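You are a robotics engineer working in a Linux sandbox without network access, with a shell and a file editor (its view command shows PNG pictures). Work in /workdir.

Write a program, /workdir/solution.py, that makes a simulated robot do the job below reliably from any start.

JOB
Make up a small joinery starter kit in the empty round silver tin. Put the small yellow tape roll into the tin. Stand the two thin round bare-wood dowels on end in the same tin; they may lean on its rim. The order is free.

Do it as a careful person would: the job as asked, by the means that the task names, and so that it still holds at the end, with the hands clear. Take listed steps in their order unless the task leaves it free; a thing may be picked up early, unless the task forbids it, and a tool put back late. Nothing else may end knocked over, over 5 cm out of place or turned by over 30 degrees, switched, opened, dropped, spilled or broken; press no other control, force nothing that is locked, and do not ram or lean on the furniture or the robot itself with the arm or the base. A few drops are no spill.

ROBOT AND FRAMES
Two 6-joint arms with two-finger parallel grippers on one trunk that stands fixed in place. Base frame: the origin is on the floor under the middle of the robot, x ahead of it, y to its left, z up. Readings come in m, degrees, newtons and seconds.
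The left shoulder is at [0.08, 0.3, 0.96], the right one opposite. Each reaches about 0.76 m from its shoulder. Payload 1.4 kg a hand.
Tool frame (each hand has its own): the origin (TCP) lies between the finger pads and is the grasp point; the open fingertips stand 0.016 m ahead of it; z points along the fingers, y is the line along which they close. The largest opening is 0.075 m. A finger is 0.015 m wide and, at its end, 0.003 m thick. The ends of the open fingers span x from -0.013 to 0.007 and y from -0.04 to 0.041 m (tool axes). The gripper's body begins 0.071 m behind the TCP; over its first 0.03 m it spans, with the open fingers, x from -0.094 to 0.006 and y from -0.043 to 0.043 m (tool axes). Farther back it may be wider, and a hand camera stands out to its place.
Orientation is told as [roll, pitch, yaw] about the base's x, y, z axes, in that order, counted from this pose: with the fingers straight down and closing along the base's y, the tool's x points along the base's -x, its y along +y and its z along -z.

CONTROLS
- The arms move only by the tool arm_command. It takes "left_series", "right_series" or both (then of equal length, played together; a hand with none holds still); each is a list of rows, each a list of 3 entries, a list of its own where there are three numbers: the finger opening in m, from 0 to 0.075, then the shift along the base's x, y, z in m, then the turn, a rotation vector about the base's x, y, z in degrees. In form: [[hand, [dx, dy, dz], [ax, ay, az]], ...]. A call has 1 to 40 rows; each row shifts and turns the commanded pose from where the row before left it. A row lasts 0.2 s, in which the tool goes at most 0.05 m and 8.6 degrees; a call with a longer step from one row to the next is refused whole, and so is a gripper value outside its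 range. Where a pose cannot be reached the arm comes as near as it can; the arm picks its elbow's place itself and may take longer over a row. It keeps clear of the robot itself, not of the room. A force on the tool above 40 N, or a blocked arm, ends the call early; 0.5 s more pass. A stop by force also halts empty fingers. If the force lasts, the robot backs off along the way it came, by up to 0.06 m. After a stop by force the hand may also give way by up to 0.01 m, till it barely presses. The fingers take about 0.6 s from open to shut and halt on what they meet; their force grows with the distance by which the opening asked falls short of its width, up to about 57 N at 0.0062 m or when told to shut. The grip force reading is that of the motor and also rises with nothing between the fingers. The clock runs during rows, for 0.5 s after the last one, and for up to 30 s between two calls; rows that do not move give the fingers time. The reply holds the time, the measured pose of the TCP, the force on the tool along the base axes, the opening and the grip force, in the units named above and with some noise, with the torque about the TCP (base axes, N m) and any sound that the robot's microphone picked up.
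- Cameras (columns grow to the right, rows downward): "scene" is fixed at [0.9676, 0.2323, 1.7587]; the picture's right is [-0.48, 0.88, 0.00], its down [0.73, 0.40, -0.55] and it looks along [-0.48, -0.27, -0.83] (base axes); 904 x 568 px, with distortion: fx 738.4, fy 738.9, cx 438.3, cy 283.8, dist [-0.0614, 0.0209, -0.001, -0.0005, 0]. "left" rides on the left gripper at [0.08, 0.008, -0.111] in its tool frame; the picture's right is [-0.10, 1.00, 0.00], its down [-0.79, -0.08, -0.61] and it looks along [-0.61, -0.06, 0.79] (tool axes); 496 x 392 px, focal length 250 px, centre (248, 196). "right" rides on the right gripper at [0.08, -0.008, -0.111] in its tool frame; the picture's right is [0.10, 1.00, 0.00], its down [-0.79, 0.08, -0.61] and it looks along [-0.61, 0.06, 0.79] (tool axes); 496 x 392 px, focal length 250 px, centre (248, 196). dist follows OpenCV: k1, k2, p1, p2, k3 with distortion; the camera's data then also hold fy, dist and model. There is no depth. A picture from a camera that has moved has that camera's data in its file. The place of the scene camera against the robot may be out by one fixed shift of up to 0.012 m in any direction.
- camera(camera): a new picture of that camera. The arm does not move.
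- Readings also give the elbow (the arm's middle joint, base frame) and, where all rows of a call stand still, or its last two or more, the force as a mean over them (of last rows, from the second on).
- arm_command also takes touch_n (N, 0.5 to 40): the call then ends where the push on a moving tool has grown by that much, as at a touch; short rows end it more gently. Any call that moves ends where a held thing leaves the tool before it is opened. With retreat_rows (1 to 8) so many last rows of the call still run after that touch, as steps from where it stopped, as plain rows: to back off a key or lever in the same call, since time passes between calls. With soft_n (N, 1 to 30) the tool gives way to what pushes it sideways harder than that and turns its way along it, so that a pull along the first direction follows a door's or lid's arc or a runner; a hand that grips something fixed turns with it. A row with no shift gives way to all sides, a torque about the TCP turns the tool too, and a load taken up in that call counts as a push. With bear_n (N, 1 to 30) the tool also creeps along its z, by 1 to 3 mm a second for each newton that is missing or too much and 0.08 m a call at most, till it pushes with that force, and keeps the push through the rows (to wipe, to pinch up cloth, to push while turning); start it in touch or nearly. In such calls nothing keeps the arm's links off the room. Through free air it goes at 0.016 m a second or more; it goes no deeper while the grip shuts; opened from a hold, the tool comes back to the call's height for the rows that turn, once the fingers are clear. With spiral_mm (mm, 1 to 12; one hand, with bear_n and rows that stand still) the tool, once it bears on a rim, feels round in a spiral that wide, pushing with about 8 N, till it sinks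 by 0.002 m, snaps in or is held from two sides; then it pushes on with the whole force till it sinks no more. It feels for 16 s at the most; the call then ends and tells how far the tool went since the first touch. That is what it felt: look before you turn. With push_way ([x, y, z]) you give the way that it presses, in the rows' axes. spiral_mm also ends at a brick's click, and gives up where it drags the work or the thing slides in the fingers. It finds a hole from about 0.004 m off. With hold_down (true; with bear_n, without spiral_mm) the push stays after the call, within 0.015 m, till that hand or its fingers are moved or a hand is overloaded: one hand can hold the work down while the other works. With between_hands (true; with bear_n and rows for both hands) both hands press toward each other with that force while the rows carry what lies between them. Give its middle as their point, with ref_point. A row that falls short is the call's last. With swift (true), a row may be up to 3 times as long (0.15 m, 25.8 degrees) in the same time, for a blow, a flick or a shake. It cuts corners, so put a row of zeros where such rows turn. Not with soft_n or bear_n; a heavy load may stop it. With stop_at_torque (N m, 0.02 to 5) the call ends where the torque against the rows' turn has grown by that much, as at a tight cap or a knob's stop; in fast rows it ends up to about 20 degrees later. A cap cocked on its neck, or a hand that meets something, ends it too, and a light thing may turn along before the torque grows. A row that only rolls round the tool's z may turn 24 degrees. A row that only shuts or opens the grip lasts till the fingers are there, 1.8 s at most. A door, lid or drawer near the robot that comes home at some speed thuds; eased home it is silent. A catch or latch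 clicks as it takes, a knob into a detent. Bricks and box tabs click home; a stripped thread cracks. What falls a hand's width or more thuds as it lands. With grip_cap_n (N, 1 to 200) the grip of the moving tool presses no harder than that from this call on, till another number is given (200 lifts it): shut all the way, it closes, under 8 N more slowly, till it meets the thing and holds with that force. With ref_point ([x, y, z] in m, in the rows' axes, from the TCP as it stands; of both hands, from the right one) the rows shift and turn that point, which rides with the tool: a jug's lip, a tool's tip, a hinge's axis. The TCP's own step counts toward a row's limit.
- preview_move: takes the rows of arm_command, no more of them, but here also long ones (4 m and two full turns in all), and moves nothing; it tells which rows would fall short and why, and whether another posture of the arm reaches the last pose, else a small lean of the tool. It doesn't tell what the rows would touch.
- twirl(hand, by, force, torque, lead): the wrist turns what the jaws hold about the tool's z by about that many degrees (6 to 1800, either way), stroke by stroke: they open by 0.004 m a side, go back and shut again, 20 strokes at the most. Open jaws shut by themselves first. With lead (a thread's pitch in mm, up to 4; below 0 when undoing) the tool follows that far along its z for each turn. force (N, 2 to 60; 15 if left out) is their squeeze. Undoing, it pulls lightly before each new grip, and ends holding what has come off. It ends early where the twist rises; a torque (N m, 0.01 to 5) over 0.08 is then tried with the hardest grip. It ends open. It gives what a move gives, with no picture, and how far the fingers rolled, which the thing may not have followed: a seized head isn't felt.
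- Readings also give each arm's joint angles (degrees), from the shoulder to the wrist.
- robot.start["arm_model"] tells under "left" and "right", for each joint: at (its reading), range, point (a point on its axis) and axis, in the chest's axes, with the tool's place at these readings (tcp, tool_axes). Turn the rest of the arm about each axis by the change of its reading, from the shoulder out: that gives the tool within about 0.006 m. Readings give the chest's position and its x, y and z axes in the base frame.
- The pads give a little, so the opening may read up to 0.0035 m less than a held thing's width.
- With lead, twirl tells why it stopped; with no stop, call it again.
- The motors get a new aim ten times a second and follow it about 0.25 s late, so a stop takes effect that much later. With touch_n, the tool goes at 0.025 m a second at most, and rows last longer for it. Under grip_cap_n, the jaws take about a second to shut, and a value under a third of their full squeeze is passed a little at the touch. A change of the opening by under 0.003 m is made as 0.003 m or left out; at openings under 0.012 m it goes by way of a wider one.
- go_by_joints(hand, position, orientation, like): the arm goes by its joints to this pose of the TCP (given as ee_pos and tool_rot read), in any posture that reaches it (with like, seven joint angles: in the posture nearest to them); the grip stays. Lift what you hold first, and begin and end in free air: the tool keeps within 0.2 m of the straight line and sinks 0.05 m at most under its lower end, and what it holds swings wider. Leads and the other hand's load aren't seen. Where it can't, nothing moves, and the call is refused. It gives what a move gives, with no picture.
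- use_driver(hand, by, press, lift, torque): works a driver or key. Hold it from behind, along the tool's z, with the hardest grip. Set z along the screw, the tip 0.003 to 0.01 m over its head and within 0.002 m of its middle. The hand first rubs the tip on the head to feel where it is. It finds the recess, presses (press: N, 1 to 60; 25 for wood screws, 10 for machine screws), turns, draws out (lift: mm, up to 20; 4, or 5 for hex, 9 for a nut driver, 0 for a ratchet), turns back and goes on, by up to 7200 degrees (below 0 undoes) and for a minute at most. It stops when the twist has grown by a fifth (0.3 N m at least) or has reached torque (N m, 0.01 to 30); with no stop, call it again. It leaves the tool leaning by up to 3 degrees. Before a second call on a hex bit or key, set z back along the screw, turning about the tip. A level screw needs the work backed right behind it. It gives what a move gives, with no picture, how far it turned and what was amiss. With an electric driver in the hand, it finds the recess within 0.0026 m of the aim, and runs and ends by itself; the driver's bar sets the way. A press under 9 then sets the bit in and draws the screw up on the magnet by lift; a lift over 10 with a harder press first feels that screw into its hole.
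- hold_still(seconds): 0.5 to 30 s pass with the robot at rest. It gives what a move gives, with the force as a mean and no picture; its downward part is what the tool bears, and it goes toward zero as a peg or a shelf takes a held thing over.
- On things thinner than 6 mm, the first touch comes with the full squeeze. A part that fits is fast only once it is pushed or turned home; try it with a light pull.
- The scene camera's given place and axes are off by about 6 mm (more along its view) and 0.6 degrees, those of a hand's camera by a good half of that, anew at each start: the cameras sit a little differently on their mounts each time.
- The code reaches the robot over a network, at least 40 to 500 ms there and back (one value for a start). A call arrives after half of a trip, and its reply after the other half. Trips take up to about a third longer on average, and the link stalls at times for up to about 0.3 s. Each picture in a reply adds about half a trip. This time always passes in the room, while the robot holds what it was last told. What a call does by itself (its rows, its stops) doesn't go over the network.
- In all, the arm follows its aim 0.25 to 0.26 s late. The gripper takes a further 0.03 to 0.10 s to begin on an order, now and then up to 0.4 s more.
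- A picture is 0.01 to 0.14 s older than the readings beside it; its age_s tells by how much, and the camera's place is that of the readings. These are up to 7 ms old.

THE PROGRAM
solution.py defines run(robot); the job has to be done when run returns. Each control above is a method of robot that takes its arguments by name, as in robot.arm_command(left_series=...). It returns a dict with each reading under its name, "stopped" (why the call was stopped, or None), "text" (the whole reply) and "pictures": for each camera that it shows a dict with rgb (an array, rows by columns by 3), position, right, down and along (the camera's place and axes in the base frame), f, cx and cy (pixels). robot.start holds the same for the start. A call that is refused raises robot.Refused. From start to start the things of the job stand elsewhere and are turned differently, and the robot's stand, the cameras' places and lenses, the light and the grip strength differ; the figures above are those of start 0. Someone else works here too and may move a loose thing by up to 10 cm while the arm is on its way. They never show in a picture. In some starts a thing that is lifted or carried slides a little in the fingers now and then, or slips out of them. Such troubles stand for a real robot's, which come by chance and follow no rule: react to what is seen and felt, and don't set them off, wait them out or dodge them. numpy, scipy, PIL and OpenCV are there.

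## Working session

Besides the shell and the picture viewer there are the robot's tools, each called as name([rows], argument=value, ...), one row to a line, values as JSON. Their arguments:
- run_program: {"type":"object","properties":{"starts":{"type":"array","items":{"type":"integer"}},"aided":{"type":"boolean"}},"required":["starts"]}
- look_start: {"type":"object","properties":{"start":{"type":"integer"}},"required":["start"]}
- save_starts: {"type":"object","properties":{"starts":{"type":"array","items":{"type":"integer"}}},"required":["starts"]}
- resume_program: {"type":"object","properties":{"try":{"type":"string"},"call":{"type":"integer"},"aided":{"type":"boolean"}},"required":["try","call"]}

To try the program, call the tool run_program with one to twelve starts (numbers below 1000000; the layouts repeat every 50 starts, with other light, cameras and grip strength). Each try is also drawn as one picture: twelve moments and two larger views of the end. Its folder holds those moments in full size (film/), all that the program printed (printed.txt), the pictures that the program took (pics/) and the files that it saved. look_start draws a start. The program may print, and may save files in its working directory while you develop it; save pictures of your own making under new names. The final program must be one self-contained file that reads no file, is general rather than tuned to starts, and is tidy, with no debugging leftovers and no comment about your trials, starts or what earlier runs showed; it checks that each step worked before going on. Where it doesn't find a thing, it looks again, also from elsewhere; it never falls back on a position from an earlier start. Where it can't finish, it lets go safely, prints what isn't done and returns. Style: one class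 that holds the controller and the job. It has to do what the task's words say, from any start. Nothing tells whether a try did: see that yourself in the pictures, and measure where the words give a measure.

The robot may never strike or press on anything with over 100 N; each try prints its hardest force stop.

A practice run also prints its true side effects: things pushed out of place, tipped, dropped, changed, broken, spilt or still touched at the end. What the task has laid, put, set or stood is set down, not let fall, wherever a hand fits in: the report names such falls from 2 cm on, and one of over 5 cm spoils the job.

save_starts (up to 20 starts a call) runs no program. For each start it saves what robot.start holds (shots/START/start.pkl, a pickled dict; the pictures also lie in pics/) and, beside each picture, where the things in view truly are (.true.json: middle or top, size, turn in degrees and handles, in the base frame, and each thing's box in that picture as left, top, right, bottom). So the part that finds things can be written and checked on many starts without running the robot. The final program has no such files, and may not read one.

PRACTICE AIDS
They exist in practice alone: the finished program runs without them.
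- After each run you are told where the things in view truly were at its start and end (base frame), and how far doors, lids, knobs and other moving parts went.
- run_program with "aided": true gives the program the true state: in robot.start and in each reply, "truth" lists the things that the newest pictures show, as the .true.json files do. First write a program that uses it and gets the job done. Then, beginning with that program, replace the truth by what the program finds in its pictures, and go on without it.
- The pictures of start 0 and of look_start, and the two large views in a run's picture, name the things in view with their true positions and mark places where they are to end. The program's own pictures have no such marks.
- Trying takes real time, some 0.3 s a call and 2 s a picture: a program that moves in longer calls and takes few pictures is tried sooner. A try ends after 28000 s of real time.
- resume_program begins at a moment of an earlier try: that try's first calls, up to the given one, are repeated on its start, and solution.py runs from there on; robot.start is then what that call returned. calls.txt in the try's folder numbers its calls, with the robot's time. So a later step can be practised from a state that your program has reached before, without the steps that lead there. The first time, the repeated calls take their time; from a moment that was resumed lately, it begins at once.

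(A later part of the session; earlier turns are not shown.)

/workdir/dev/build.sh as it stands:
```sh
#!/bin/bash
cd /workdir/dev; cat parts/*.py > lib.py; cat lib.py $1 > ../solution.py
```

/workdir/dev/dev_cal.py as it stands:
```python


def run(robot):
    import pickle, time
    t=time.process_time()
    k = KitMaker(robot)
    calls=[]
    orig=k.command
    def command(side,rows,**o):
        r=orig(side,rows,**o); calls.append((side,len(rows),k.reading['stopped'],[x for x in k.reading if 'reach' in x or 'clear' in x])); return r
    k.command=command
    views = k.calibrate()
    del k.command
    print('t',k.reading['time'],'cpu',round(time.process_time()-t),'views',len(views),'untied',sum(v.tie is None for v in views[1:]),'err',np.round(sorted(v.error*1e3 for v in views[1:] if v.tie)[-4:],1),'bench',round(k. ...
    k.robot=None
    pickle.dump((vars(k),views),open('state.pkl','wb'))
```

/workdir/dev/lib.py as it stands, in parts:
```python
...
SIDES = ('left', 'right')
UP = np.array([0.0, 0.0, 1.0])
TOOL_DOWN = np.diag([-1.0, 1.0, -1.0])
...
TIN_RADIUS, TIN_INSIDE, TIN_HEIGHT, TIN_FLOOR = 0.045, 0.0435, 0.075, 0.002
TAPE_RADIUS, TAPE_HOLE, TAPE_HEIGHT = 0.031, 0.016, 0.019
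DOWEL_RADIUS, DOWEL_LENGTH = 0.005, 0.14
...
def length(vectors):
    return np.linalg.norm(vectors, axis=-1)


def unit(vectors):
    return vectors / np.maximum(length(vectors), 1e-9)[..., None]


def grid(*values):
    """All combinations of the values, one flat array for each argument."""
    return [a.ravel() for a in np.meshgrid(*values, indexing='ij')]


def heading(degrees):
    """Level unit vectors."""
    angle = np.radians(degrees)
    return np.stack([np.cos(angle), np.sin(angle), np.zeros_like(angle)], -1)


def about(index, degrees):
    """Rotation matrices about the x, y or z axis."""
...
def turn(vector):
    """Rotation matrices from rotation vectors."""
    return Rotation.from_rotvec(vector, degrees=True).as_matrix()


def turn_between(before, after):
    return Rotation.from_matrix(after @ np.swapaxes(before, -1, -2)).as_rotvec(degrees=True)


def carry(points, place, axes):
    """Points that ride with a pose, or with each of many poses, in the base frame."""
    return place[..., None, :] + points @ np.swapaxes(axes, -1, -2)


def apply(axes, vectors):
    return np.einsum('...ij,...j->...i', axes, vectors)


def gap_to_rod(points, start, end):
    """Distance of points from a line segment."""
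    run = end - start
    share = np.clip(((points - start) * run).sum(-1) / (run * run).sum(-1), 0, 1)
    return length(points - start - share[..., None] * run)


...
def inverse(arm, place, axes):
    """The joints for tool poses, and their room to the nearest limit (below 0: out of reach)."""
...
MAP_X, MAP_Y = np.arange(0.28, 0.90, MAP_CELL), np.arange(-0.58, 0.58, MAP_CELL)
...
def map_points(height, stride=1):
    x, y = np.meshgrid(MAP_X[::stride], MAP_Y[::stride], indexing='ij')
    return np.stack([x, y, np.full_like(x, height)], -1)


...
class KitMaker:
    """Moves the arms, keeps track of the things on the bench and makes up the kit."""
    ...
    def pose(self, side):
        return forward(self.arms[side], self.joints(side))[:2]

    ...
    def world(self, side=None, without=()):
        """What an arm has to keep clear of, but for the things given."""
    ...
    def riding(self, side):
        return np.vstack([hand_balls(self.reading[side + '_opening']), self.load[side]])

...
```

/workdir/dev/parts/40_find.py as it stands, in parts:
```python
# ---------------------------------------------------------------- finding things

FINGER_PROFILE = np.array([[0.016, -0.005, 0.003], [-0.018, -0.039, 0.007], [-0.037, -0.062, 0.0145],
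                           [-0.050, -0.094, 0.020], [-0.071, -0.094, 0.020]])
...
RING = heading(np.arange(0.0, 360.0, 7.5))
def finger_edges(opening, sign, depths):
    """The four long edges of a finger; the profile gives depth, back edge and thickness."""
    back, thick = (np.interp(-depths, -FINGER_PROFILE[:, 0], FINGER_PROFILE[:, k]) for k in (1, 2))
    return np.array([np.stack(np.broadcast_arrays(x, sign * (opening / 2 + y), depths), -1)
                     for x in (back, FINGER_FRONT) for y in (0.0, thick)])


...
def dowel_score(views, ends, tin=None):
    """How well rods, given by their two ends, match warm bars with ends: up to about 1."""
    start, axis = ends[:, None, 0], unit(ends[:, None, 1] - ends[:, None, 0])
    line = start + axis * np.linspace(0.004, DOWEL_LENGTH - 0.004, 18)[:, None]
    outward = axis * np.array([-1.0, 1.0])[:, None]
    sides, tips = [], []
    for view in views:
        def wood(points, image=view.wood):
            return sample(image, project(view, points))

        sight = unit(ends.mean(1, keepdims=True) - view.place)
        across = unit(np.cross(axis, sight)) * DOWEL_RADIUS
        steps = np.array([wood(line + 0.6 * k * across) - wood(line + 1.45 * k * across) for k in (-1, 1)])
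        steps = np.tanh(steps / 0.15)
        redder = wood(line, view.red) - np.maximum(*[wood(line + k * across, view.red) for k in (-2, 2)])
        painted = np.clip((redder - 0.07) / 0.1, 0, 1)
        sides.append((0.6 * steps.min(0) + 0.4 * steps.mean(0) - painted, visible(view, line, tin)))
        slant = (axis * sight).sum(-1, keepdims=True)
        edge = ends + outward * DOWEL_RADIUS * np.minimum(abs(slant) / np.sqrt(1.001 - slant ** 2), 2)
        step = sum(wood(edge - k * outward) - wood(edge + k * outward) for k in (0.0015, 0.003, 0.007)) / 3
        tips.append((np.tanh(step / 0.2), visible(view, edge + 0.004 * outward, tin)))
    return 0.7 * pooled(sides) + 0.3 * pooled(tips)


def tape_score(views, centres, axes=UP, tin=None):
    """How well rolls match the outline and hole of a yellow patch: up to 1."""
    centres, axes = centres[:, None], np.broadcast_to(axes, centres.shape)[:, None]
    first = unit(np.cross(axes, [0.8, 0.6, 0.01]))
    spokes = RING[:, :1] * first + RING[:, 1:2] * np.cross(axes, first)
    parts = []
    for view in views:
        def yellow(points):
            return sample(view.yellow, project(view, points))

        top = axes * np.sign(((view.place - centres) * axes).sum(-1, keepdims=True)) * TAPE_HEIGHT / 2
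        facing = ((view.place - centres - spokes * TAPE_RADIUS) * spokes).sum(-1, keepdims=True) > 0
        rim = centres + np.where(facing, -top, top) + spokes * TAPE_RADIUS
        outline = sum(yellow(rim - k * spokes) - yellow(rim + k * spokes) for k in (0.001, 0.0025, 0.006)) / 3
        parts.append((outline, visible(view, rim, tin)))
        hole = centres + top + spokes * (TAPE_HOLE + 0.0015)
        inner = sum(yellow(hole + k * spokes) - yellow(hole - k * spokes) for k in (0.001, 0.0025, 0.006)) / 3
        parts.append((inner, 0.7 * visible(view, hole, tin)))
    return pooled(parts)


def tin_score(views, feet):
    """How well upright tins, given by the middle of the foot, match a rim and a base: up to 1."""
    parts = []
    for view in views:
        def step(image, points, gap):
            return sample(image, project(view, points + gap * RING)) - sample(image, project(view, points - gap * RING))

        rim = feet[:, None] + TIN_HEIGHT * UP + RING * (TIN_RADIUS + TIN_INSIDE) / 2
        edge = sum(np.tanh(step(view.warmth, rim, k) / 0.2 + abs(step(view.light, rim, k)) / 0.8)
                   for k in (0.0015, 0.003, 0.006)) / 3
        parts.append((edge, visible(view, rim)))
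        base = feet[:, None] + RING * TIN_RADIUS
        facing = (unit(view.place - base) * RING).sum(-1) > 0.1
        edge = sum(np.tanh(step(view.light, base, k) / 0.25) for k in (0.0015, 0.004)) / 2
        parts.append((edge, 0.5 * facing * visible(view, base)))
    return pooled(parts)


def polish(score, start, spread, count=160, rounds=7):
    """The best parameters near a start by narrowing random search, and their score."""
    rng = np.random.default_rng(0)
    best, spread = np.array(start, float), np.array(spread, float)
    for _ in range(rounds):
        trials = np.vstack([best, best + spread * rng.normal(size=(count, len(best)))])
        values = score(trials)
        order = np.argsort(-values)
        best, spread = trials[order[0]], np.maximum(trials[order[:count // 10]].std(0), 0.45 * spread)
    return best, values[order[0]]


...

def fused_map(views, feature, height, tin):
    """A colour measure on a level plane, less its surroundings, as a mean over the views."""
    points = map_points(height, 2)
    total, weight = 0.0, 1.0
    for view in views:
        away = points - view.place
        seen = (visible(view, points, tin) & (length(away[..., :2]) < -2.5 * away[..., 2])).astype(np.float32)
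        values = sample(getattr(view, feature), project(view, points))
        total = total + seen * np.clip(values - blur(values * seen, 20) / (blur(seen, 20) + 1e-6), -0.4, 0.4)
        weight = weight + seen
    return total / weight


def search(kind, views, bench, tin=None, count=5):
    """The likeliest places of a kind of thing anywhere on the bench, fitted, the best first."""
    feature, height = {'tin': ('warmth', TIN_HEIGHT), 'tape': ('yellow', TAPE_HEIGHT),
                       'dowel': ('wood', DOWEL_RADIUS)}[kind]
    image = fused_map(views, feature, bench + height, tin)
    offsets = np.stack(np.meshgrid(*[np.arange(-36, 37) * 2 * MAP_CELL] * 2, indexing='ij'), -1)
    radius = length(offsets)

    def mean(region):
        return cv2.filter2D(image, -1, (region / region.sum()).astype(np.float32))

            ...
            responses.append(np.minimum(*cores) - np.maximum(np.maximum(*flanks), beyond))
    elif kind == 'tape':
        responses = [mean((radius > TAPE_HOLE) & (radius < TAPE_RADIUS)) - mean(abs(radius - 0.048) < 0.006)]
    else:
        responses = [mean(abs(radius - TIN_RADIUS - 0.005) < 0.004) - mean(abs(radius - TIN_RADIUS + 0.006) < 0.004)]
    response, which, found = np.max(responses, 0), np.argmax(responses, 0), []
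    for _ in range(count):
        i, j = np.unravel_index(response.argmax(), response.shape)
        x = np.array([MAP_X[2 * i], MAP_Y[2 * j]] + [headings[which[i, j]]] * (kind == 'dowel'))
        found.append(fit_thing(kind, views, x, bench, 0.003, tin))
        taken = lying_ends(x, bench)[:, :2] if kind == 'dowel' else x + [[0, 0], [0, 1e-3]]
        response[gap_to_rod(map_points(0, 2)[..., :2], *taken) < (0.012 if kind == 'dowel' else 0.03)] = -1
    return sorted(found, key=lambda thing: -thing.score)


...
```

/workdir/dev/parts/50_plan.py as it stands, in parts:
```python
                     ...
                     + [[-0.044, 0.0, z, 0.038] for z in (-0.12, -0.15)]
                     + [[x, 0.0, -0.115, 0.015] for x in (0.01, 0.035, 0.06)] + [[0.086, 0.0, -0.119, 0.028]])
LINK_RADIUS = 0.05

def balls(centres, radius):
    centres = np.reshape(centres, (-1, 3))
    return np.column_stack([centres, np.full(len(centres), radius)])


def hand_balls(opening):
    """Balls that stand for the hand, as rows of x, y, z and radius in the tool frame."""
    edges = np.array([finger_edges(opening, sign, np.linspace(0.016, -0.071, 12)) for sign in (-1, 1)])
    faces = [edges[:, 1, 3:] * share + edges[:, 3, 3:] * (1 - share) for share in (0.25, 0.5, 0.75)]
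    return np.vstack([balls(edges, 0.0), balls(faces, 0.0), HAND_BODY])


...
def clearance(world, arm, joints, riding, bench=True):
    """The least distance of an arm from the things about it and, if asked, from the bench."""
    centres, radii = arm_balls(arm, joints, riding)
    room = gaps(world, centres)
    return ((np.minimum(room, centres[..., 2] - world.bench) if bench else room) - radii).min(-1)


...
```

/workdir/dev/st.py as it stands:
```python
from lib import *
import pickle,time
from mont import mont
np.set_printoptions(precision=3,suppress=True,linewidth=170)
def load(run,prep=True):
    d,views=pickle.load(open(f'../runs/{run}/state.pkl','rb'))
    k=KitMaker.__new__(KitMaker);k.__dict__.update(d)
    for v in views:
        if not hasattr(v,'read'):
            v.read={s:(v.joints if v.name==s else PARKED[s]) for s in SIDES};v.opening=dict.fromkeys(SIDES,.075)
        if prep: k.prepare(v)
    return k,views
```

```bash
cd /workdir/dev; python3 - <<'E'
p='parts/40_find.py';s=open(p).read()
s=s.replace('''def tape_score(views, centres, axes=UP, tin=None):
    """How well rolls match the outline and hole of a yellow patch: up to 1."""
    centres, axes = centres[:, None], np.broadcast_to(axes, centres.shape)[:, None]
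''','''def tape_score(views, ends, tin=None):
    """How well rolls match the outline and hole of a yellow patch: up to 1."""
    centres, axes = ends.mean(1, keepdims=True), unit(np.diff(ends, axis=1))
''')
s=s.replace('''def tin_score(views, feet):
    """How well upright tins, given by the middle of the foot, match a rim and a base: up to 1."""''','''def tin_score(views, ends, tin=None):
    """How well upright tins match a rim and a base: up to 1."""''')
s=s.replace("rim = feet[:, None] + TIN_HEIGHT * UP + RING","rim = ends[:, 1:] + RING").replace("base = feet[:, None] + RING * TIN_RADIUS","base = ends[:, :1] + RING * TIN_RADIUS")
s=s.replace('"""How well rods, given by their two ends, match warm bars with ends: up to about 1."""','"""How well rods match warm bars that are not painted red and that end with them: up to 1."""')
a=s.index('def polish');b=s.index('def fused_map')
s=s[:a]+'''SCORES = {'tin': tin_score, 'tape': tape_score, 'dowel': dowel_score}
FOUND = {'tin': 0.42, 'tape': 0.22, 'dowel': 0.3}


def fit(kind, views, ends, shifts, turns=(), tin=None):
    """Fits a thing to the views by a narrowing random search along shifts and turns of given spread."""
    basis = np.array([[*shift, 0, 0, 0] for shift in shifts] + [[0, 0, 0, *spin] for spin in turns])
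    rng, middle = np.random.default_rng(0), ends.mean(0)
    best, spread = np.zeros(len(basis)), np.ones(len(basis))
    for _ in range(4 + len(basis)):
        trials = np.vstack([best, best + spread * rng.normal(size=(50 * len(basis), len(basis)))])
        moves = trials @ basis
        moved = carry(ends - middle, middle + moves[:, :3], turn(moves[:, 3:]))
        values = SCORES[kind](views, moved, tin)
        order = np.argsort(-values)
        best, spread = trials[order[0]], np.maximum(trials[order[:len(order) // 10]].std(0), 0.45 * spread)
    return Record(ends=moved[order[0]], score=values[order[0]], found=values[order[0]] > FOUND[kind])


def fit_resting(kind, views, ends, spread, tin=None):
    """Fits a thing that stays on its level."""
    return fit(kind, views, ends, spread * np.eye(3)[:2], [600 * spread * UP] * (kind == 'dowel'), tin)


def resting(kind, x, y, level, yaw=0.0):
    """The ends of a thing that rests on a level, a dowel on its side."""
    if kind == 'dowel':
        return np.array([x, y, level + DOWEL_RADIUS]) + np.array([[-0.5], [0.5]]) * DOWEL_LENGTH * heading(yaw)
    return np.array([[x, y, level], [x, y, level + (TIN_HEIGHT if kind == 'tin' else TAPE_HEIGHT)]])


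'''+s[b:]
a=s.index("        x = np.array([MAP_X[2 * i]");b=s.index("    return sorted(found")
s=s[:a]+'''        ends = resting(kind, MAP_X[2 * i], MAP_Y[2 * j], bench, headings[which[i, j]])
        found.append(fit_resting(kind, views, ends, 0.003, tin))
        response[gap_to_rod(map_points(bench, 2), *ends) < (0.013 if kind == 'dowel' else 0.03)] = -1
'''+s[b:]
s=s.replace('''    return sorted(found, key=lambda thing: -thing.score)
''','''    return distinct(found, 0.008 if kind == 'dowel' else 0.05)


def distinct(fits, apart):
    """The fits that count as found, the best first, without those that lie along a better one."""
    kept = []
    for one in sorted(fits, key=lambda one: -one.score):
        line = np.linspace(*one.ends, 7)
        if one.found and all(np.median(gap_to_rod(line, *other.ends)) > apart for other in kept):
            kept.append(one)
    return kept


def search_standing(views, tin):
    """The dowels that stand in the tin, fitted, the best first."""
    radius, bearing, yaw, lean = grid([0.006, 0.016, 0.03], np.arange(0.0, 360, 40), np.arange(0.0, 360, 4), [0.93, 1.0])
    feet = tin + TIN_FLOOR * UP + radius[:, None] * heading(bearing)
    rims = tin + TIN_HEIGHT * UP + heading(yaw) * (TIN_INSIDE - DOWEL_RADIUS) * lean[:, None]
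    ends = np.stack([feet, feet + DOWEL_LENGTH * unit(rims - feet)], 1)
    values, found = dowel_score(views, ends, tin), []
    for _ in range(4):
        best = ends[values.argmax()]
        found.append(fit('dowel', views, best, 0.002 * np.eye(3), 2.5 * np.eye(3)[:2], tin))
        values[gap_to_rod(0.3 * ends[:, 0] + 0.7 * ends[:, 1], *found[-1].ends) < 0.009] = -1
    return [one for one in distinct(found, 0.007) if length((one.ends[0] - tin)[:2]) < TIN_INSIDE]
''')
s=s.replace('"""The likeliest places of a kind of thing anywhere on the bench, fitted, the best first."""','"""Things of a kind that rest anywhere on the bench, fitted, the best first."""')
s=s.replace("# ---------------------------------------------------------------- finding things\n","# ---------------------------------------------------------------- finding things\n# A thing is given by the two ends of its axis.\n")
open(p,'w').write(s)
p='parts/50_plan.py';s=open(p).read()
s=s.replace("+ [[x, 0.0, -0.115, 0.015] for x in (0.01, 0.035, 0.06)] + [[0.086, 0.0, -0.119, 0.028]])","+ [[x, 0.0, -0.115, 0.015] for x in (0.01, 0.035, 0.06)]\n                     + [[0.086, y, -0.119, 0.018] for y in (-0.012, 0.012)])")
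open(p,'w').write(s)
E
cat > parts/55_grasp.py <<'E'
# ---------------------------------------------------------------- ways to take and to set down

HOVER = 0.095
OPENING = {'tape': 0.04, 'dowel': 0.03}
WIDTH = {'tape': 0.018, 'dowel': 2 * DOWEL_RADIUS}


def shortfall(room, wanted):
    return np.clip(1 - room / wanted, 0, None) ** 2


def hand_axes(yaw, lean, pitch):
    """The fingers pitched along their flat side from straight down, leant to one finger and turned."""
    return about(2, yaw) @ about(0, lean) @ about(1, -pitch) @ TOOL_DOWN


def lowest(riding, axes):
    """The height of the lowest of the balls over the TCP."""
    return (axes[..., 2, :] @ riding[:, :3].T - riding[:, 3]).min(-1)


def bench_cost(world, place, axes):
    """The cost of bringing the hand, but for the ends of its fingers, near the bench."""
    hand = hand_balls(0.03)
    room = place[:, 2] + lowest(hand[hand[:, 2] < -0.03], axes) - world.bench
    return np.where(room > 0.006, 3 * shortfall(room, 0.025), np.inf)


def ranked(world, arm, place, axes, cost, riding, count):
    """The cheapest poses to come down on from above, with the costs of reach and of nearness added."""
    cost = cost + bench_cost(world, place, axes)
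    for rise in (HOVER, 0.0):
        usable = np.isfinite(cost)
        room = inverse(arm, place[usable] + rise * UP, axes[usable])[1]
        cost[usable] += np.where(room > 3, 2 * shortfall(room, 20), np.inf)
    best = np.argsort(cost)[:min(count, np.isfinite(cost).sum())]
    if not len(best):
        return []
    joints = inverse(arm, place[best, None] + np.array([[0.0], [0.04]]) * UP, axes[best, None])[0]
    room = clearance(world, arm, joints, riding, bench=False).min(-1)
    cost = cost[best] + np.where(room > 0.003, 5 * shortfall(room, 0.025), np.inf)
    return [Record(index=best[k], place=place[best[k]], axes=axes[best[k]], cost=cost[k])
            for k in np.argsort(cost) if np.isfinite(cost[k])]


def thing_balls(kind, ends):
    """Balls along a dowel, or points on the two outer edges of a roll."""
    if kind == 'dowel':
        return balls(np.linspace(*ends, 15), DOWEL_RADIUS)
    along = unit(ends[1] - ends[0])
    first = unit(np.cross(along, [0.01, 1.0, 0.01]))
    return balls(ends[:, None] + TAPE_RADIUS * (RING[::2, :1] * first + RING[::2, 1:2] * np.cross(along, first)), 0.0)


def tape_grasps(world, arm, ends):
    """Ways to take the roll by its wall, one finger in the hole, each with the roll's ends in the hand."""
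    yaw, lean, pitch, inner = grid(np.arange(0.0, 360, 10), [-14.0, -7, 0, 7, 14], [0.0, 11, 22, 32, 41, 49], [-1, 1])
    wall = (TAPE_RADIUS + TAPE_HOLE - 0.003) / 2
    tips = balls([finger_edges(WIDTH['tape'], sign, np.linspace(0.016, -0.006, 12)) for sign in (-1, 1)], 0.0)
    axes = hand_axes(0 * yaw, lean, pitch)
    points = tips[:, :3] @ np.swapaxes(axes, 1, 2)
    depth = lowest(tips, axes)
    sunk = np.ma.array(points, mask=np.repeat(points[..., 2:] > depth[:, None, None] + 0.014, 3, -1))
    middle = np.array((sunk.min(1) + sunk.max(1)) / 2)
    place = ends[0] + apply(about(2, yaw), inner[:, None] * [0, wall, 0] - middle * [1, 1, 0]) + (0.005 - depth)[:, None] * UP
    axes = about(2, yaw) @ axes
    grasps = ranked(world, arm, place, axes, ((pitch - 22) / 18) ** 2 + (lean / 8) ** 2, hand_balls(OPENING['tape']), 400)
    for grasp in grasps:
        k = grasp.index
        along = unit(UP @ grasp.axes * [1, 0, 1])
        centre = (ends.mean(0) - grasp.place) @ grasp.axes * [1, 0, 1] - [0, inner[k] * wall, 0]
        grasp.key, grasp.held = (inner[k], pitch[k]), centre + np.array([[-0.5], [0.5]]) * TAPE_HEIGHT * along
    return grasps


def tape_setting(world, arm, tin, held, near=None):
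    """The best pose for letting the roll go: deep in the tin, with the fingers off its wall."""
    hand, roll = hand_balls(WIDTH['tape'] + 0.006), thing_balls('tape', held)
    lean, pitch, above = grid(np.arange(-54.0, 55, 6), np.arange(-8.0, 65, 6), [0.0, 0.007, 0.015, 0.024, 0.033])
    axes = hand_axes(0 * lean, lean, pitch)
    centre, along = axes @ held.mean(0), axes @ unit(held[1] - held[0])
    place = (TIN_FLOOR + above - lowest(roll, axes))[:, None] * UP - centre * [1, 1, 0]
    fall = (place + centre)[:, 2] - TIN_FLOOR - TAPE_HEIGHT / 2
    keep = (fall < 0.042) & (abs(along[:, 2]) > 0.6)
    place, axes, centre, along, fall, above = (a[keep] for a in (place, axes, centre, along, fall, above))
    uphill = -unit(along * [1, 1, 0]) * np.sign(along[:, 2:])
    landing = centre + uphill * (TAPE_RADIUS * (1 - abs(along[:, 2:])) + TAPE_HEIGHT / 2 * length(along[:, :2])[:, None])
    cloud = np.concatenate([np.vstack([hand[hand[:, 3] == 0], roll])[:, :3] @ np.swapaxes(axes, 1, 2),
                            landing[:, None] + RING[::3] * (TAPE_RADIUS - 0.005)], 1)
    cloud = np.take_along_axis(cloud, np.argsort(cloud[..., 2:], 1)[:, :170], 1).astype(np.float32)
    over = cloud[..., 2] + place[:, 2:] - TIN_HEIGHT
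    for step in np.geomspace(0.005, 0.0003, 20):
        spread = cloud[..., :2] + place[:, None, :2].astype(np.float32)
        room = np.maximum(TIN_INSIDE - np.hypot(spread[..., 0], spread[..., 1]), over)
        place[:, :2] -= step * unit(spread[np.arange(len(place)), room.argmin(-1)])
    room = room.min(-1)
    cost = np.where(room > 0.001, (fall / 0.012) ** 2 + 12 * shortfall(room, 0.008) + above / 0.01, np.inf)
    which, yaw = grid(np.flatnonzero(np.isfinite(cost)), np.arange(0.0, 360, 10))
    place, axes, cost = tin[0] + apply(about(2, yaw), place[which]), about(2, yaw) @ axes[which], cost[which]
    if near is not None:
        cost = cost + length(turn_between(near, axes)) / 40
    for setting in ranked(world, arm, place, axes, cost, hand, 100):
        k = which[setting.index]
        setting.fall, setting.room, setting.above = fall[k], room[k], above[k]
        return setting
    return None


def dowel_grasps(world, arm, ends, skews=(0.0,)):
    """Ways to take a lying dowel near one end, each with its ends in the hand, the far one first.

    A skew grasp swings the dowel round as the fingers close.
    """
    end, flip, skew, lean, pitch, distance = grid([0, 1], [0.0, 180], skews, np.arange(-21.0, 22, 7),
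                                                  np.arange(-16.0, 49, 8), [0.105, 0.115, 0.126])
    along = unit(ends[1 - end] - ends[end])
    spot, yaw = ends[end] + distance[:, None] * along, np.degrees(np.arctan2(along[:, 1], along[:, 0])) + skew
    axes = hand_axes(yaw + flip, lean, pitch)
    tips = balls([finger_edges(WIDTH['dowel'], sign, FINGER_PROFILE[:2, 0]) for sign in (-1, 1)], 0.0)
    place = spot - axes @ [0.001, 0.0, 0.016]
    place += axes[..., 2] * ((world.bench - place[:, 2] - lowest(tips, axes)) / axes[:, 2, 2])[:, None]
    cost = ((pitch - 10) / 28) ** 2 + (lean / 11) ** 2 + (skew / 12) ** 2 + ((distance - 0.112) / 0.02) ** 2
    grasps = ranked(world, arm, place, axes, cost, hand_balls(OPENING['dowel']), 500)
    for grasp in grasps:
        k = grasp.index
        gripped = spot[k] + np.array([[-distance[k]], [DOWEL_LENGTH - distance[k]]]) * heading(yaw[k])
        grasp.key, grasp.held = (flip[k], pitch[k], distance[k]), (gripped - grasp.place) @ grasp.axes
    return grasps


def dowel_footings(tin, hole, standing):
    """For each way of leaning, the best place for a foot in the roll's hole, and its cost."""
    lean, yaw = grid([7.0, 14, 21, 27], np.arange(0.0, 360, 15))
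    frames = about(2, yaw) @ about(1, lean)
    feet = hole + np.vstack([np.zeros(3)] + [radius * RING[::3] for radius in (0.003, 0.006, 0.009)])
    rods = feet[:, None] + frames[:, None, None, :, 2] * np.linspace(0, DOWEL_LENGTH, 29)[:, None]
    level = rods[..., 2] - tin[0, 2]
    entry = TAPE_HOLE - DOWEL_RADIUS - length(feet - hole)
    side = np.where(level < TAPE_HEIGHT + 0.004, TAPE_HOLE - length((rods - hole)[..., :2]), 1).min(-1) - DOWEL_RADIUS
    rim = np.where(level < TIN_HEIGHT + 0.003, TIN_INSIDE - length((rods - tin[0])[..., :2]), 1).min(-1) - DOWEL_RADIUS
    cost = 4 * shortfall(entry, 0.008) + shortfall(side, 0.004) + 2 * shortfall(rim, 0.006) + rim / 0.02
    for other in standing:
        swept = rods[..., ::2, None, :] + np.linspace(0, 0.1, 17)[:, None] * UP
        cost = cost + 2 * shortfall(gap_to_rod(swept, *other).min((-1, -2)) - 2 * DOWEL_RADIUS, 0.005)
    return Record(frames=frames, feet=feet[cost.argmin(-1)], cost=cost.min(-1))


def dowel_setting(world, arm, footings, held, near=None):
    """The best pose for standing a held dowel in the tin."""
    along = unit(held[1] - held[0])
    first = unit(np.cross([0.0, 1.0, 0.0], along))
    spins = about(2, np.arange(0.0, 360, 12)) @ np.array([first, np.cross(along, first), along])
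    which, spin = grid(np.arange(len(footings.cost)), np.arange(len(spins)))
    axes = footings.frames[which] @ spins[spin]
    place, cost = footings.feet[which] - axes @ held[0], footings.cost[which]
    if near is not None:
        cost = cost + length(turn_between(near, axes)) / 25
    for count in (40, 400):
        for setting in ranked(world, arm, place, axes, cost, hand_balls(0.025), count):
            return setting
    return None


E
./build.sh dev_cal.py
cat > t8.py <<'E'
from st import *
import json,glob,sys
def layout(s):
    d={}
    for f in glob.glob(f'../shots/{s}/pics/*.true.json'):
        t=json.load(open(f));t=t if isinstance(t,list) else t.get('things',t)
        for e in t: d[(e['name'],tuple(np.round(e.get('centre',e.get('top')),3)))]=e
    st=pickle.load(open(f'../shots/{s}/start.pkl','rb'));k=KitMaker(Record(start=st));k.lying=[]
    for (n,c),e in d.items():
        if 'tin' in n.split(): k.tin=resting('tin',*c[:2],.88)
        elif 'tape' in n: k.tape=resting('tape',*c[:2],.88)
        elif 'dowel' in n: k.lying.append(resting('dowel',*c[:2],.88,e['yaw']))
        elif 'pencil' in n: k.edge=c[0]-.08
    k.clutter=np.broadcast_to((k.edge+.265-MAP_X)[:,None],k.clutter.shape).astype(np.float32).copy()
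    return k
def W(k,wo):
    c=lambda t:not any(t is o for o in wo)
    return Record(bench=.88,clutter=k.clutter,drums=[(t[1],r) for t,r in((k.tin,TIN_RADIUS),(k.tape,TAPE_RADIUS)) if c(t)],rods=[(*d,DOWEL_RADIUS) for d in k.lying if c(d)])
def best(G,f):
    b=None;seen=set()
    for g in G:
        if g.key in seen: continue
        seen.add(g.key)
        if b and g.cost>b[0]: break
        P=f(g)
        if P and (b is None or g.cost+P.cost<b[0]): b=(g.cost+P.cost,g,P)
    return b
if __name__=='__main__':
  for s in range(20):
    k=layout(s);t=time.time()
    arm=k.arms['right'];G=tape_grasps(W(k,[k.tape]),arm,k.tape)
    b=best(G,lambda g:tape_setting(W(k,[k.tape,k.tin]),arm,k.tin,g.held))
    print(s,'tape',len(G),b and '%.1f+%.1f a%d fall %.0f ab %.0f room %.1f'%(b[1].cost,b[2].cost,b[1].key[1],b[2].fall*1e3,b[2].above*1e3,b[2].room*1e3),'%.1fs'%(time.time()-t),end=' | ')
    F=dowel_footings(k.tin,k.tin[0]+[0,0,TIN_FLOOR],[]);t=time.time()
    for d in k.lying:
        for side in SIDES:
            arm=k.arms[side];G=dowel_grasps(W(k,[d]),arm,d,(-24,-12,0,12,24))
            b=best(G,lambda g:dowel_setting(W(k,[d,k.tape]),arm,F,g.held))
            print(side[0],len(G),'%.1f+%.1f%s'%(b[1].cost,b[2].cost,'cw'[int(b[1].held[0,0]<0)]) if b else '-',end=' ')
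        print('|',end=' ')
    print('%.1fs'%(time.time()-t))
E
time python3 t8.py
```

```text
0 tape 0 None 0.0s | l 500 - r 0 - | l 429 - r 14 - | 0.3s
1 tape 280 0.4+3.2 a32 fall 17 ab 7 room 6.6 0.5s | l 432 2.3+0.5c r 0 - | l 500 0.5+0.5c r 316 1.0+0.6w | 0.3s
2 tape 389 0.0+2.8 a22 fall 16 ab 7 room 6.7 0.6s | l 500 0.2+0.7c r 26 5.6+0.5w | l 494 2.0+0.5c r 0 - | 0.3s
3 tape 400 0.9+24.0 a22 fall 42 ab 24 room 1.3 0.7s | l 409 - r 0 - | l 10 - r 27 4.1+3.0w | 0.2s
4 tape 400 0.0+2.8 a22 fall 16 ab 7 room 6.7 0.6s | l 409 1.2+0.5w r 0 - | l 25 11.4+0.8w r 46 3.5+0.5w | 0.1s
5 tape 88 2.8+16.5 a41 fall 36 ab 15 room 2.5 0.2s | l 348 1.1+1.0w r 0 - | l 500 1.2+1.0w r 99 4.8+0.5c | 0.2s
6 tape 400 0.3+3.5 a32 fall 9 ab 0 room 4.1 0.5s | l 457 0.6+0.5w r 15 7.6+0.5w | l 404 0.6+0.5w r 144 2.1+0.5w | 0.3s
7 tape 374 0.0+2.8 a22 fall 16 ab 7 room 6.7 0.7s | l 500 0.5+0.7c r 353 0.9+0.5w | l 351 1.1+0.5w r 0 - | 0.2s
8 tape 400 0.3+9.7 a32 fall 32 ab 15 room 5.9 0.7s | l 455 1.0+0.5w r 0 - | l 75 3.6+0.5w r 0 - | 0.1s
9 tape 227 1.2+4.6 a32 fall 16 ab 7 room 4.7 0.6s | l 442 1.2+0.5c r 0 - | l 248 1.7+0.5w r 0 - | 0.2s
10 tape 79 2.7+1.3 a41 fall 13 ab 0 room 6.9 0.3s | l 500 0.9+0.7c r 97 2.5+0.5w | l 95 5.4+0.5c r 40 3.9+0.5w | 0.2s
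11 tape 400 0.0+2.9 a22 fall 16 ab 7 room 6.7 0.6s | l 318 1.0+0.6w r 39 4.6+0.5w | l 488 1.1+0.5c r 453 0.6+0.8w | 0.3s
12 tape 333 0.3+2.8 a32 fall 8 ab 0 room 4.5 0.5s | l 500 0.4+0.7c r 0 - | l 198 4.2+0.5c r 9 8.2+0.5w | 0.2s
13 tape 321 0.3+2.7 a32 fall 8 ab 0 room 4.5 0.7s | l 500 0.6+0.5c r 4 11.4+0.5w | l 479 0.7+0.7w r 73 6.2+3.1w | 0.5s
14 tape 342 0.0+2.8 a22 fall 16 ab 7 room 6.7 0.7s | l 359 0.7+0.7w r 0 - | l 332 0.7+0.7w r 43 4.3+0.5w | 0.2s
15 tape 323 0.3+3.5 a32 fall 9 ab 0 room 4.1 0.5s | l 497 2.3+0.5c r 0 - | l 234 0.9+1.0w r 0 - | 0.3s
16 tape 329 0.3+2.7 a32 fall 8 ab 0 room 4.5 0.5s | l 478 2.5+0.5c r 0 - | l 428 0.7+1.1w r 19 5.6+0.5w | 0.2s
17 tape 75 4.3+6.1 a41 fall 16 ab 7 room 4.3 0.3s | l 500 1.1+2.2w r 0 - | l 500 1.1+2.2w r 24 5.2+0.5w | 0.3s
18 tape 368 0.3+6.4 a32 fall 12 ab 0 room 3.1 0.7s | l 485 0.8+0.7w r 73 2.9+0.5w | l 412 1.1+0.5w r 79 2.7+0.5w | 0.2s
19 tape 368 0.3+4.9 a32 fall 9 ab 0 room 4.1 0.6s | l 488 0.7+0.7w r 4 8.2+0.5w | l 494 0.7+0.7w r 63 4.0+0.5w | 0.3s
real	0m16.282s
user	0m31.905s
sys	0m0.264s
```

```bash
cd /workdir/dev; python3 - <<'E'
p='parts/55_grasp.py';s=open(p).read()
a=s.index('def ranked');b=s.index('def thing_balls')
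s=s[:a]+'''def raised(pose, rise):
    """A pose lifted by a rise, and turned about its pivot by its share of the pose's tilt."""
    spin = turn(pose.tilt * rise / HOVER)
    return pose.pivot + rise * UP + apply(spin, pose.place - pose.pivot), spin @ pose.axes


def ranked(world, arm, place, axes, cost, riding, count, pivot=np.zeros(3)):
    """The cheapest poses to come down on from above, with the costs of reach and of nearness added.

    At the end of its reach the hand has to tilt up as it rises; it does so about a pivot that rides with it.
    """
    index = np.flatnonzero(np.isfinite(cost))
    index = index[inverse(arm, place[index], axes[index])[1] > 3]
    if not len(index):
        return []
    poses = Record(place=place[index], axes=axes[index], pivot=place[index] + axes[index] @ pivot, tilt=np.zeros(3))
    tight = inverse(arm, *raised(poses, HOVER))[1] < 4
    poses.tilt = 11.0 * tight[:, None] * unit(np.cross(poses.pivot - arm.base, UP))
    joints, room = (np.array(a) for a in zip(*[inverse(arm, *raised(poses, k * HOVER)) for k in (0, 0.5, 1)]))
    cost = (cost[index] + bench_cost(world, poses.place, poses.axes) + 0.5 * tight
            + np.where(room.min(0) > 3, 3 * shortfall(room.min(0), 20), np.inf))
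    best = np.argsort(cost)[:min(count, np.isfinite(cost).sum())]
    if not len(best):
        return []
    room = clearance(world, arm, joints[:2, best], riding, bench=False).min(0)
    cost[best] += np.where(room > 0.003, 5 * shortfall(room, 0.025), np.inf)
    return [Record(index=index[k], cost=cost[k], **{key: value[k] for key, value in vars(poses).items()})
            for k in sorted(best, key=lambda k: cost[k]) if np.isfinite(cost[k])]


'''+s[b:]
s=s.replace("ranked(world, arm, place, axes, cost, hand, 100)","ranked(world, arm, place, axes, cost, hand, 100, held.mean(0))").replace("hand_balls(0.025), count)","hand_balls(0.025), count, held[0])")
open(p,'w').write(s)
E
./build.sh dev_cal.py; OMP_NUM_THREADS=1 python3 t8.py
```

```text
0 tape 60 5.9+17.5 a41 fall 41 ab 24 room 4.1 0.2s | l 500 5.3+3.3c r 0 - | l 500 - r 62 4.5+2.3w | 0.4s
1 tape 259 0.6+2.9 a22 fall 16 ab 7 room 6.7 0.7s | l 328 1.4+0.5c r 0 - | l 500 0.6+0.5c r 467 1.0+0.5w | 0.3s
2 tape 353 0.0+2.8 a22 fall 16 ab 7 room 6.7 0.7s | l 500 0.2+0.7c r 113 4.0+0.5w | l 476 1.3+0.5c r 8 8.8+0.5w | 0.4s
3 tape 400 0.3+16.1 a32 fall 34 ab 15 room 3.0 0.6s | l 500 - r 0 - | l 49 - r 111 3.0+1.6w | 0.2s
4 tape 400 0.0+2.8 a22 fall 16 ab 7 room 6.7 0.5s | l 303 1.2+0.5w r 0 - | l 119 7.8+0.7c r 133 2.9+0.5w | 0.3s
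5 tape 216 2.1+11.6 a32 fall 31 ab 15 room 4.7 0.3s | l 495 1.1+1.0w r 0 - | l 500 1.2+1.0w r 363 3.2+0.5c | 0.3s
6 tape 400 0.0+3.3 a22 fall 16 ab 7 room 6.7 0.5s | l 416 0.6+0.5w r 75 4.5+0.5w | l 358 0.6+0.5w r 294 1.7+0.5w | 0.4s
7 tape 370 0.0+2.8 a22 fall 16 ab 7 room 6.7 0.6s | l 500 0.5+0.5c r 500 1.0+0.5w | l 380 1.1+0.5w r 13 13.9+0.7w | 0.4s
8 tape 400 0.0+5.0 a22 fall 19 ab 7 room 5.8 0.6s | l 402 1.0+0.5w r 0 - | l 119 3.6+0.5w r 0 - | 0.2s
9 tape 164 1.2+1.9 a32 fall 10 ab 0 room 6.2 0.6s | l 397 1.1+0.5c r 0 - | l 158 1.7+0.5w r 0 - | 0.3s
10 tape 75 2.4+1.4 a32 fall 10 ab 0 room 6.2 0.5s | l 500 0.6+0.7c r 203 1.7+0.6w | l 240 3.9+0.5c r 108 2.7+0.5w | 0.4s
11 tape 400 0.0+2.9 a22 fall 16 ab 7 room 6.7 0.5s | l 245 1.0+0.6w r 118 3.0+0.5w | l 443 1.0+0.5c r 492 0.6+0.9w | 0.4s
12 tape 293 0.3+2.8 a32 fall 8 ab 0 room 4.5 0.7s | l 500 0.5+0.5c r 0 - | l 190 3.1+0.5c r 24 7.8+0.5w | 0.3s
13 tape 265 0.3+2.7 a32 fall 8 ab 0 room 4.5 0.6s | l 500 0.6+0.5c r 26 6.3+0.5w | l 470 0.7+0.7w r 213 4.4+0.5c | 0.6s
14 tape 316 0.0+2.8 a22 fall 16 ab 7 room 6.7 0.6s | l 293 0.7+0.7w r 0 - | l 280 0.7+0.7w r 122 3.1+0.5w | 0.2s
15 tape 362 0.3+3.2 a32 fall 8 ab 0 room 4.5 0.7s | l 463 1.0+0.5c r 0 - | l 249 0.9+1.1w r 0 - | 0.3s
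16 tape 260 0.3+2.7 a32 fall 8 ab 0 room 4.5 0.7s | l 416 1.1+0.5c r 0 - | l 396 0.7+1.0w r 83 3.9+0.5w | 0.2s
17 tape 191 1.6+4.2 a41 fall 11 ab 0 room 4.6 0.4s | l 500 1.0+0.7c r 0 - | l 500 1.1+1.9w r 90 3.5+0.5w | 0.3s
18 tape 340 0.5+3.3 a22 fall 16 ab 7 room 6.7 0.6s | l 431 0.9+0.7w r 170 2.1+0.5w | l 372 0.6+1.0w r 173 1.7+0.6w | 0.3s
19 tape 296 0.3+3.2 a32 fall 8 ab 0 room 4.5 0.7s | l 434 0.7+0.7w r 35 5.0+0.5w | l 473 0.7+0.7w r 231 3.1+0.5w | 0.4s
```

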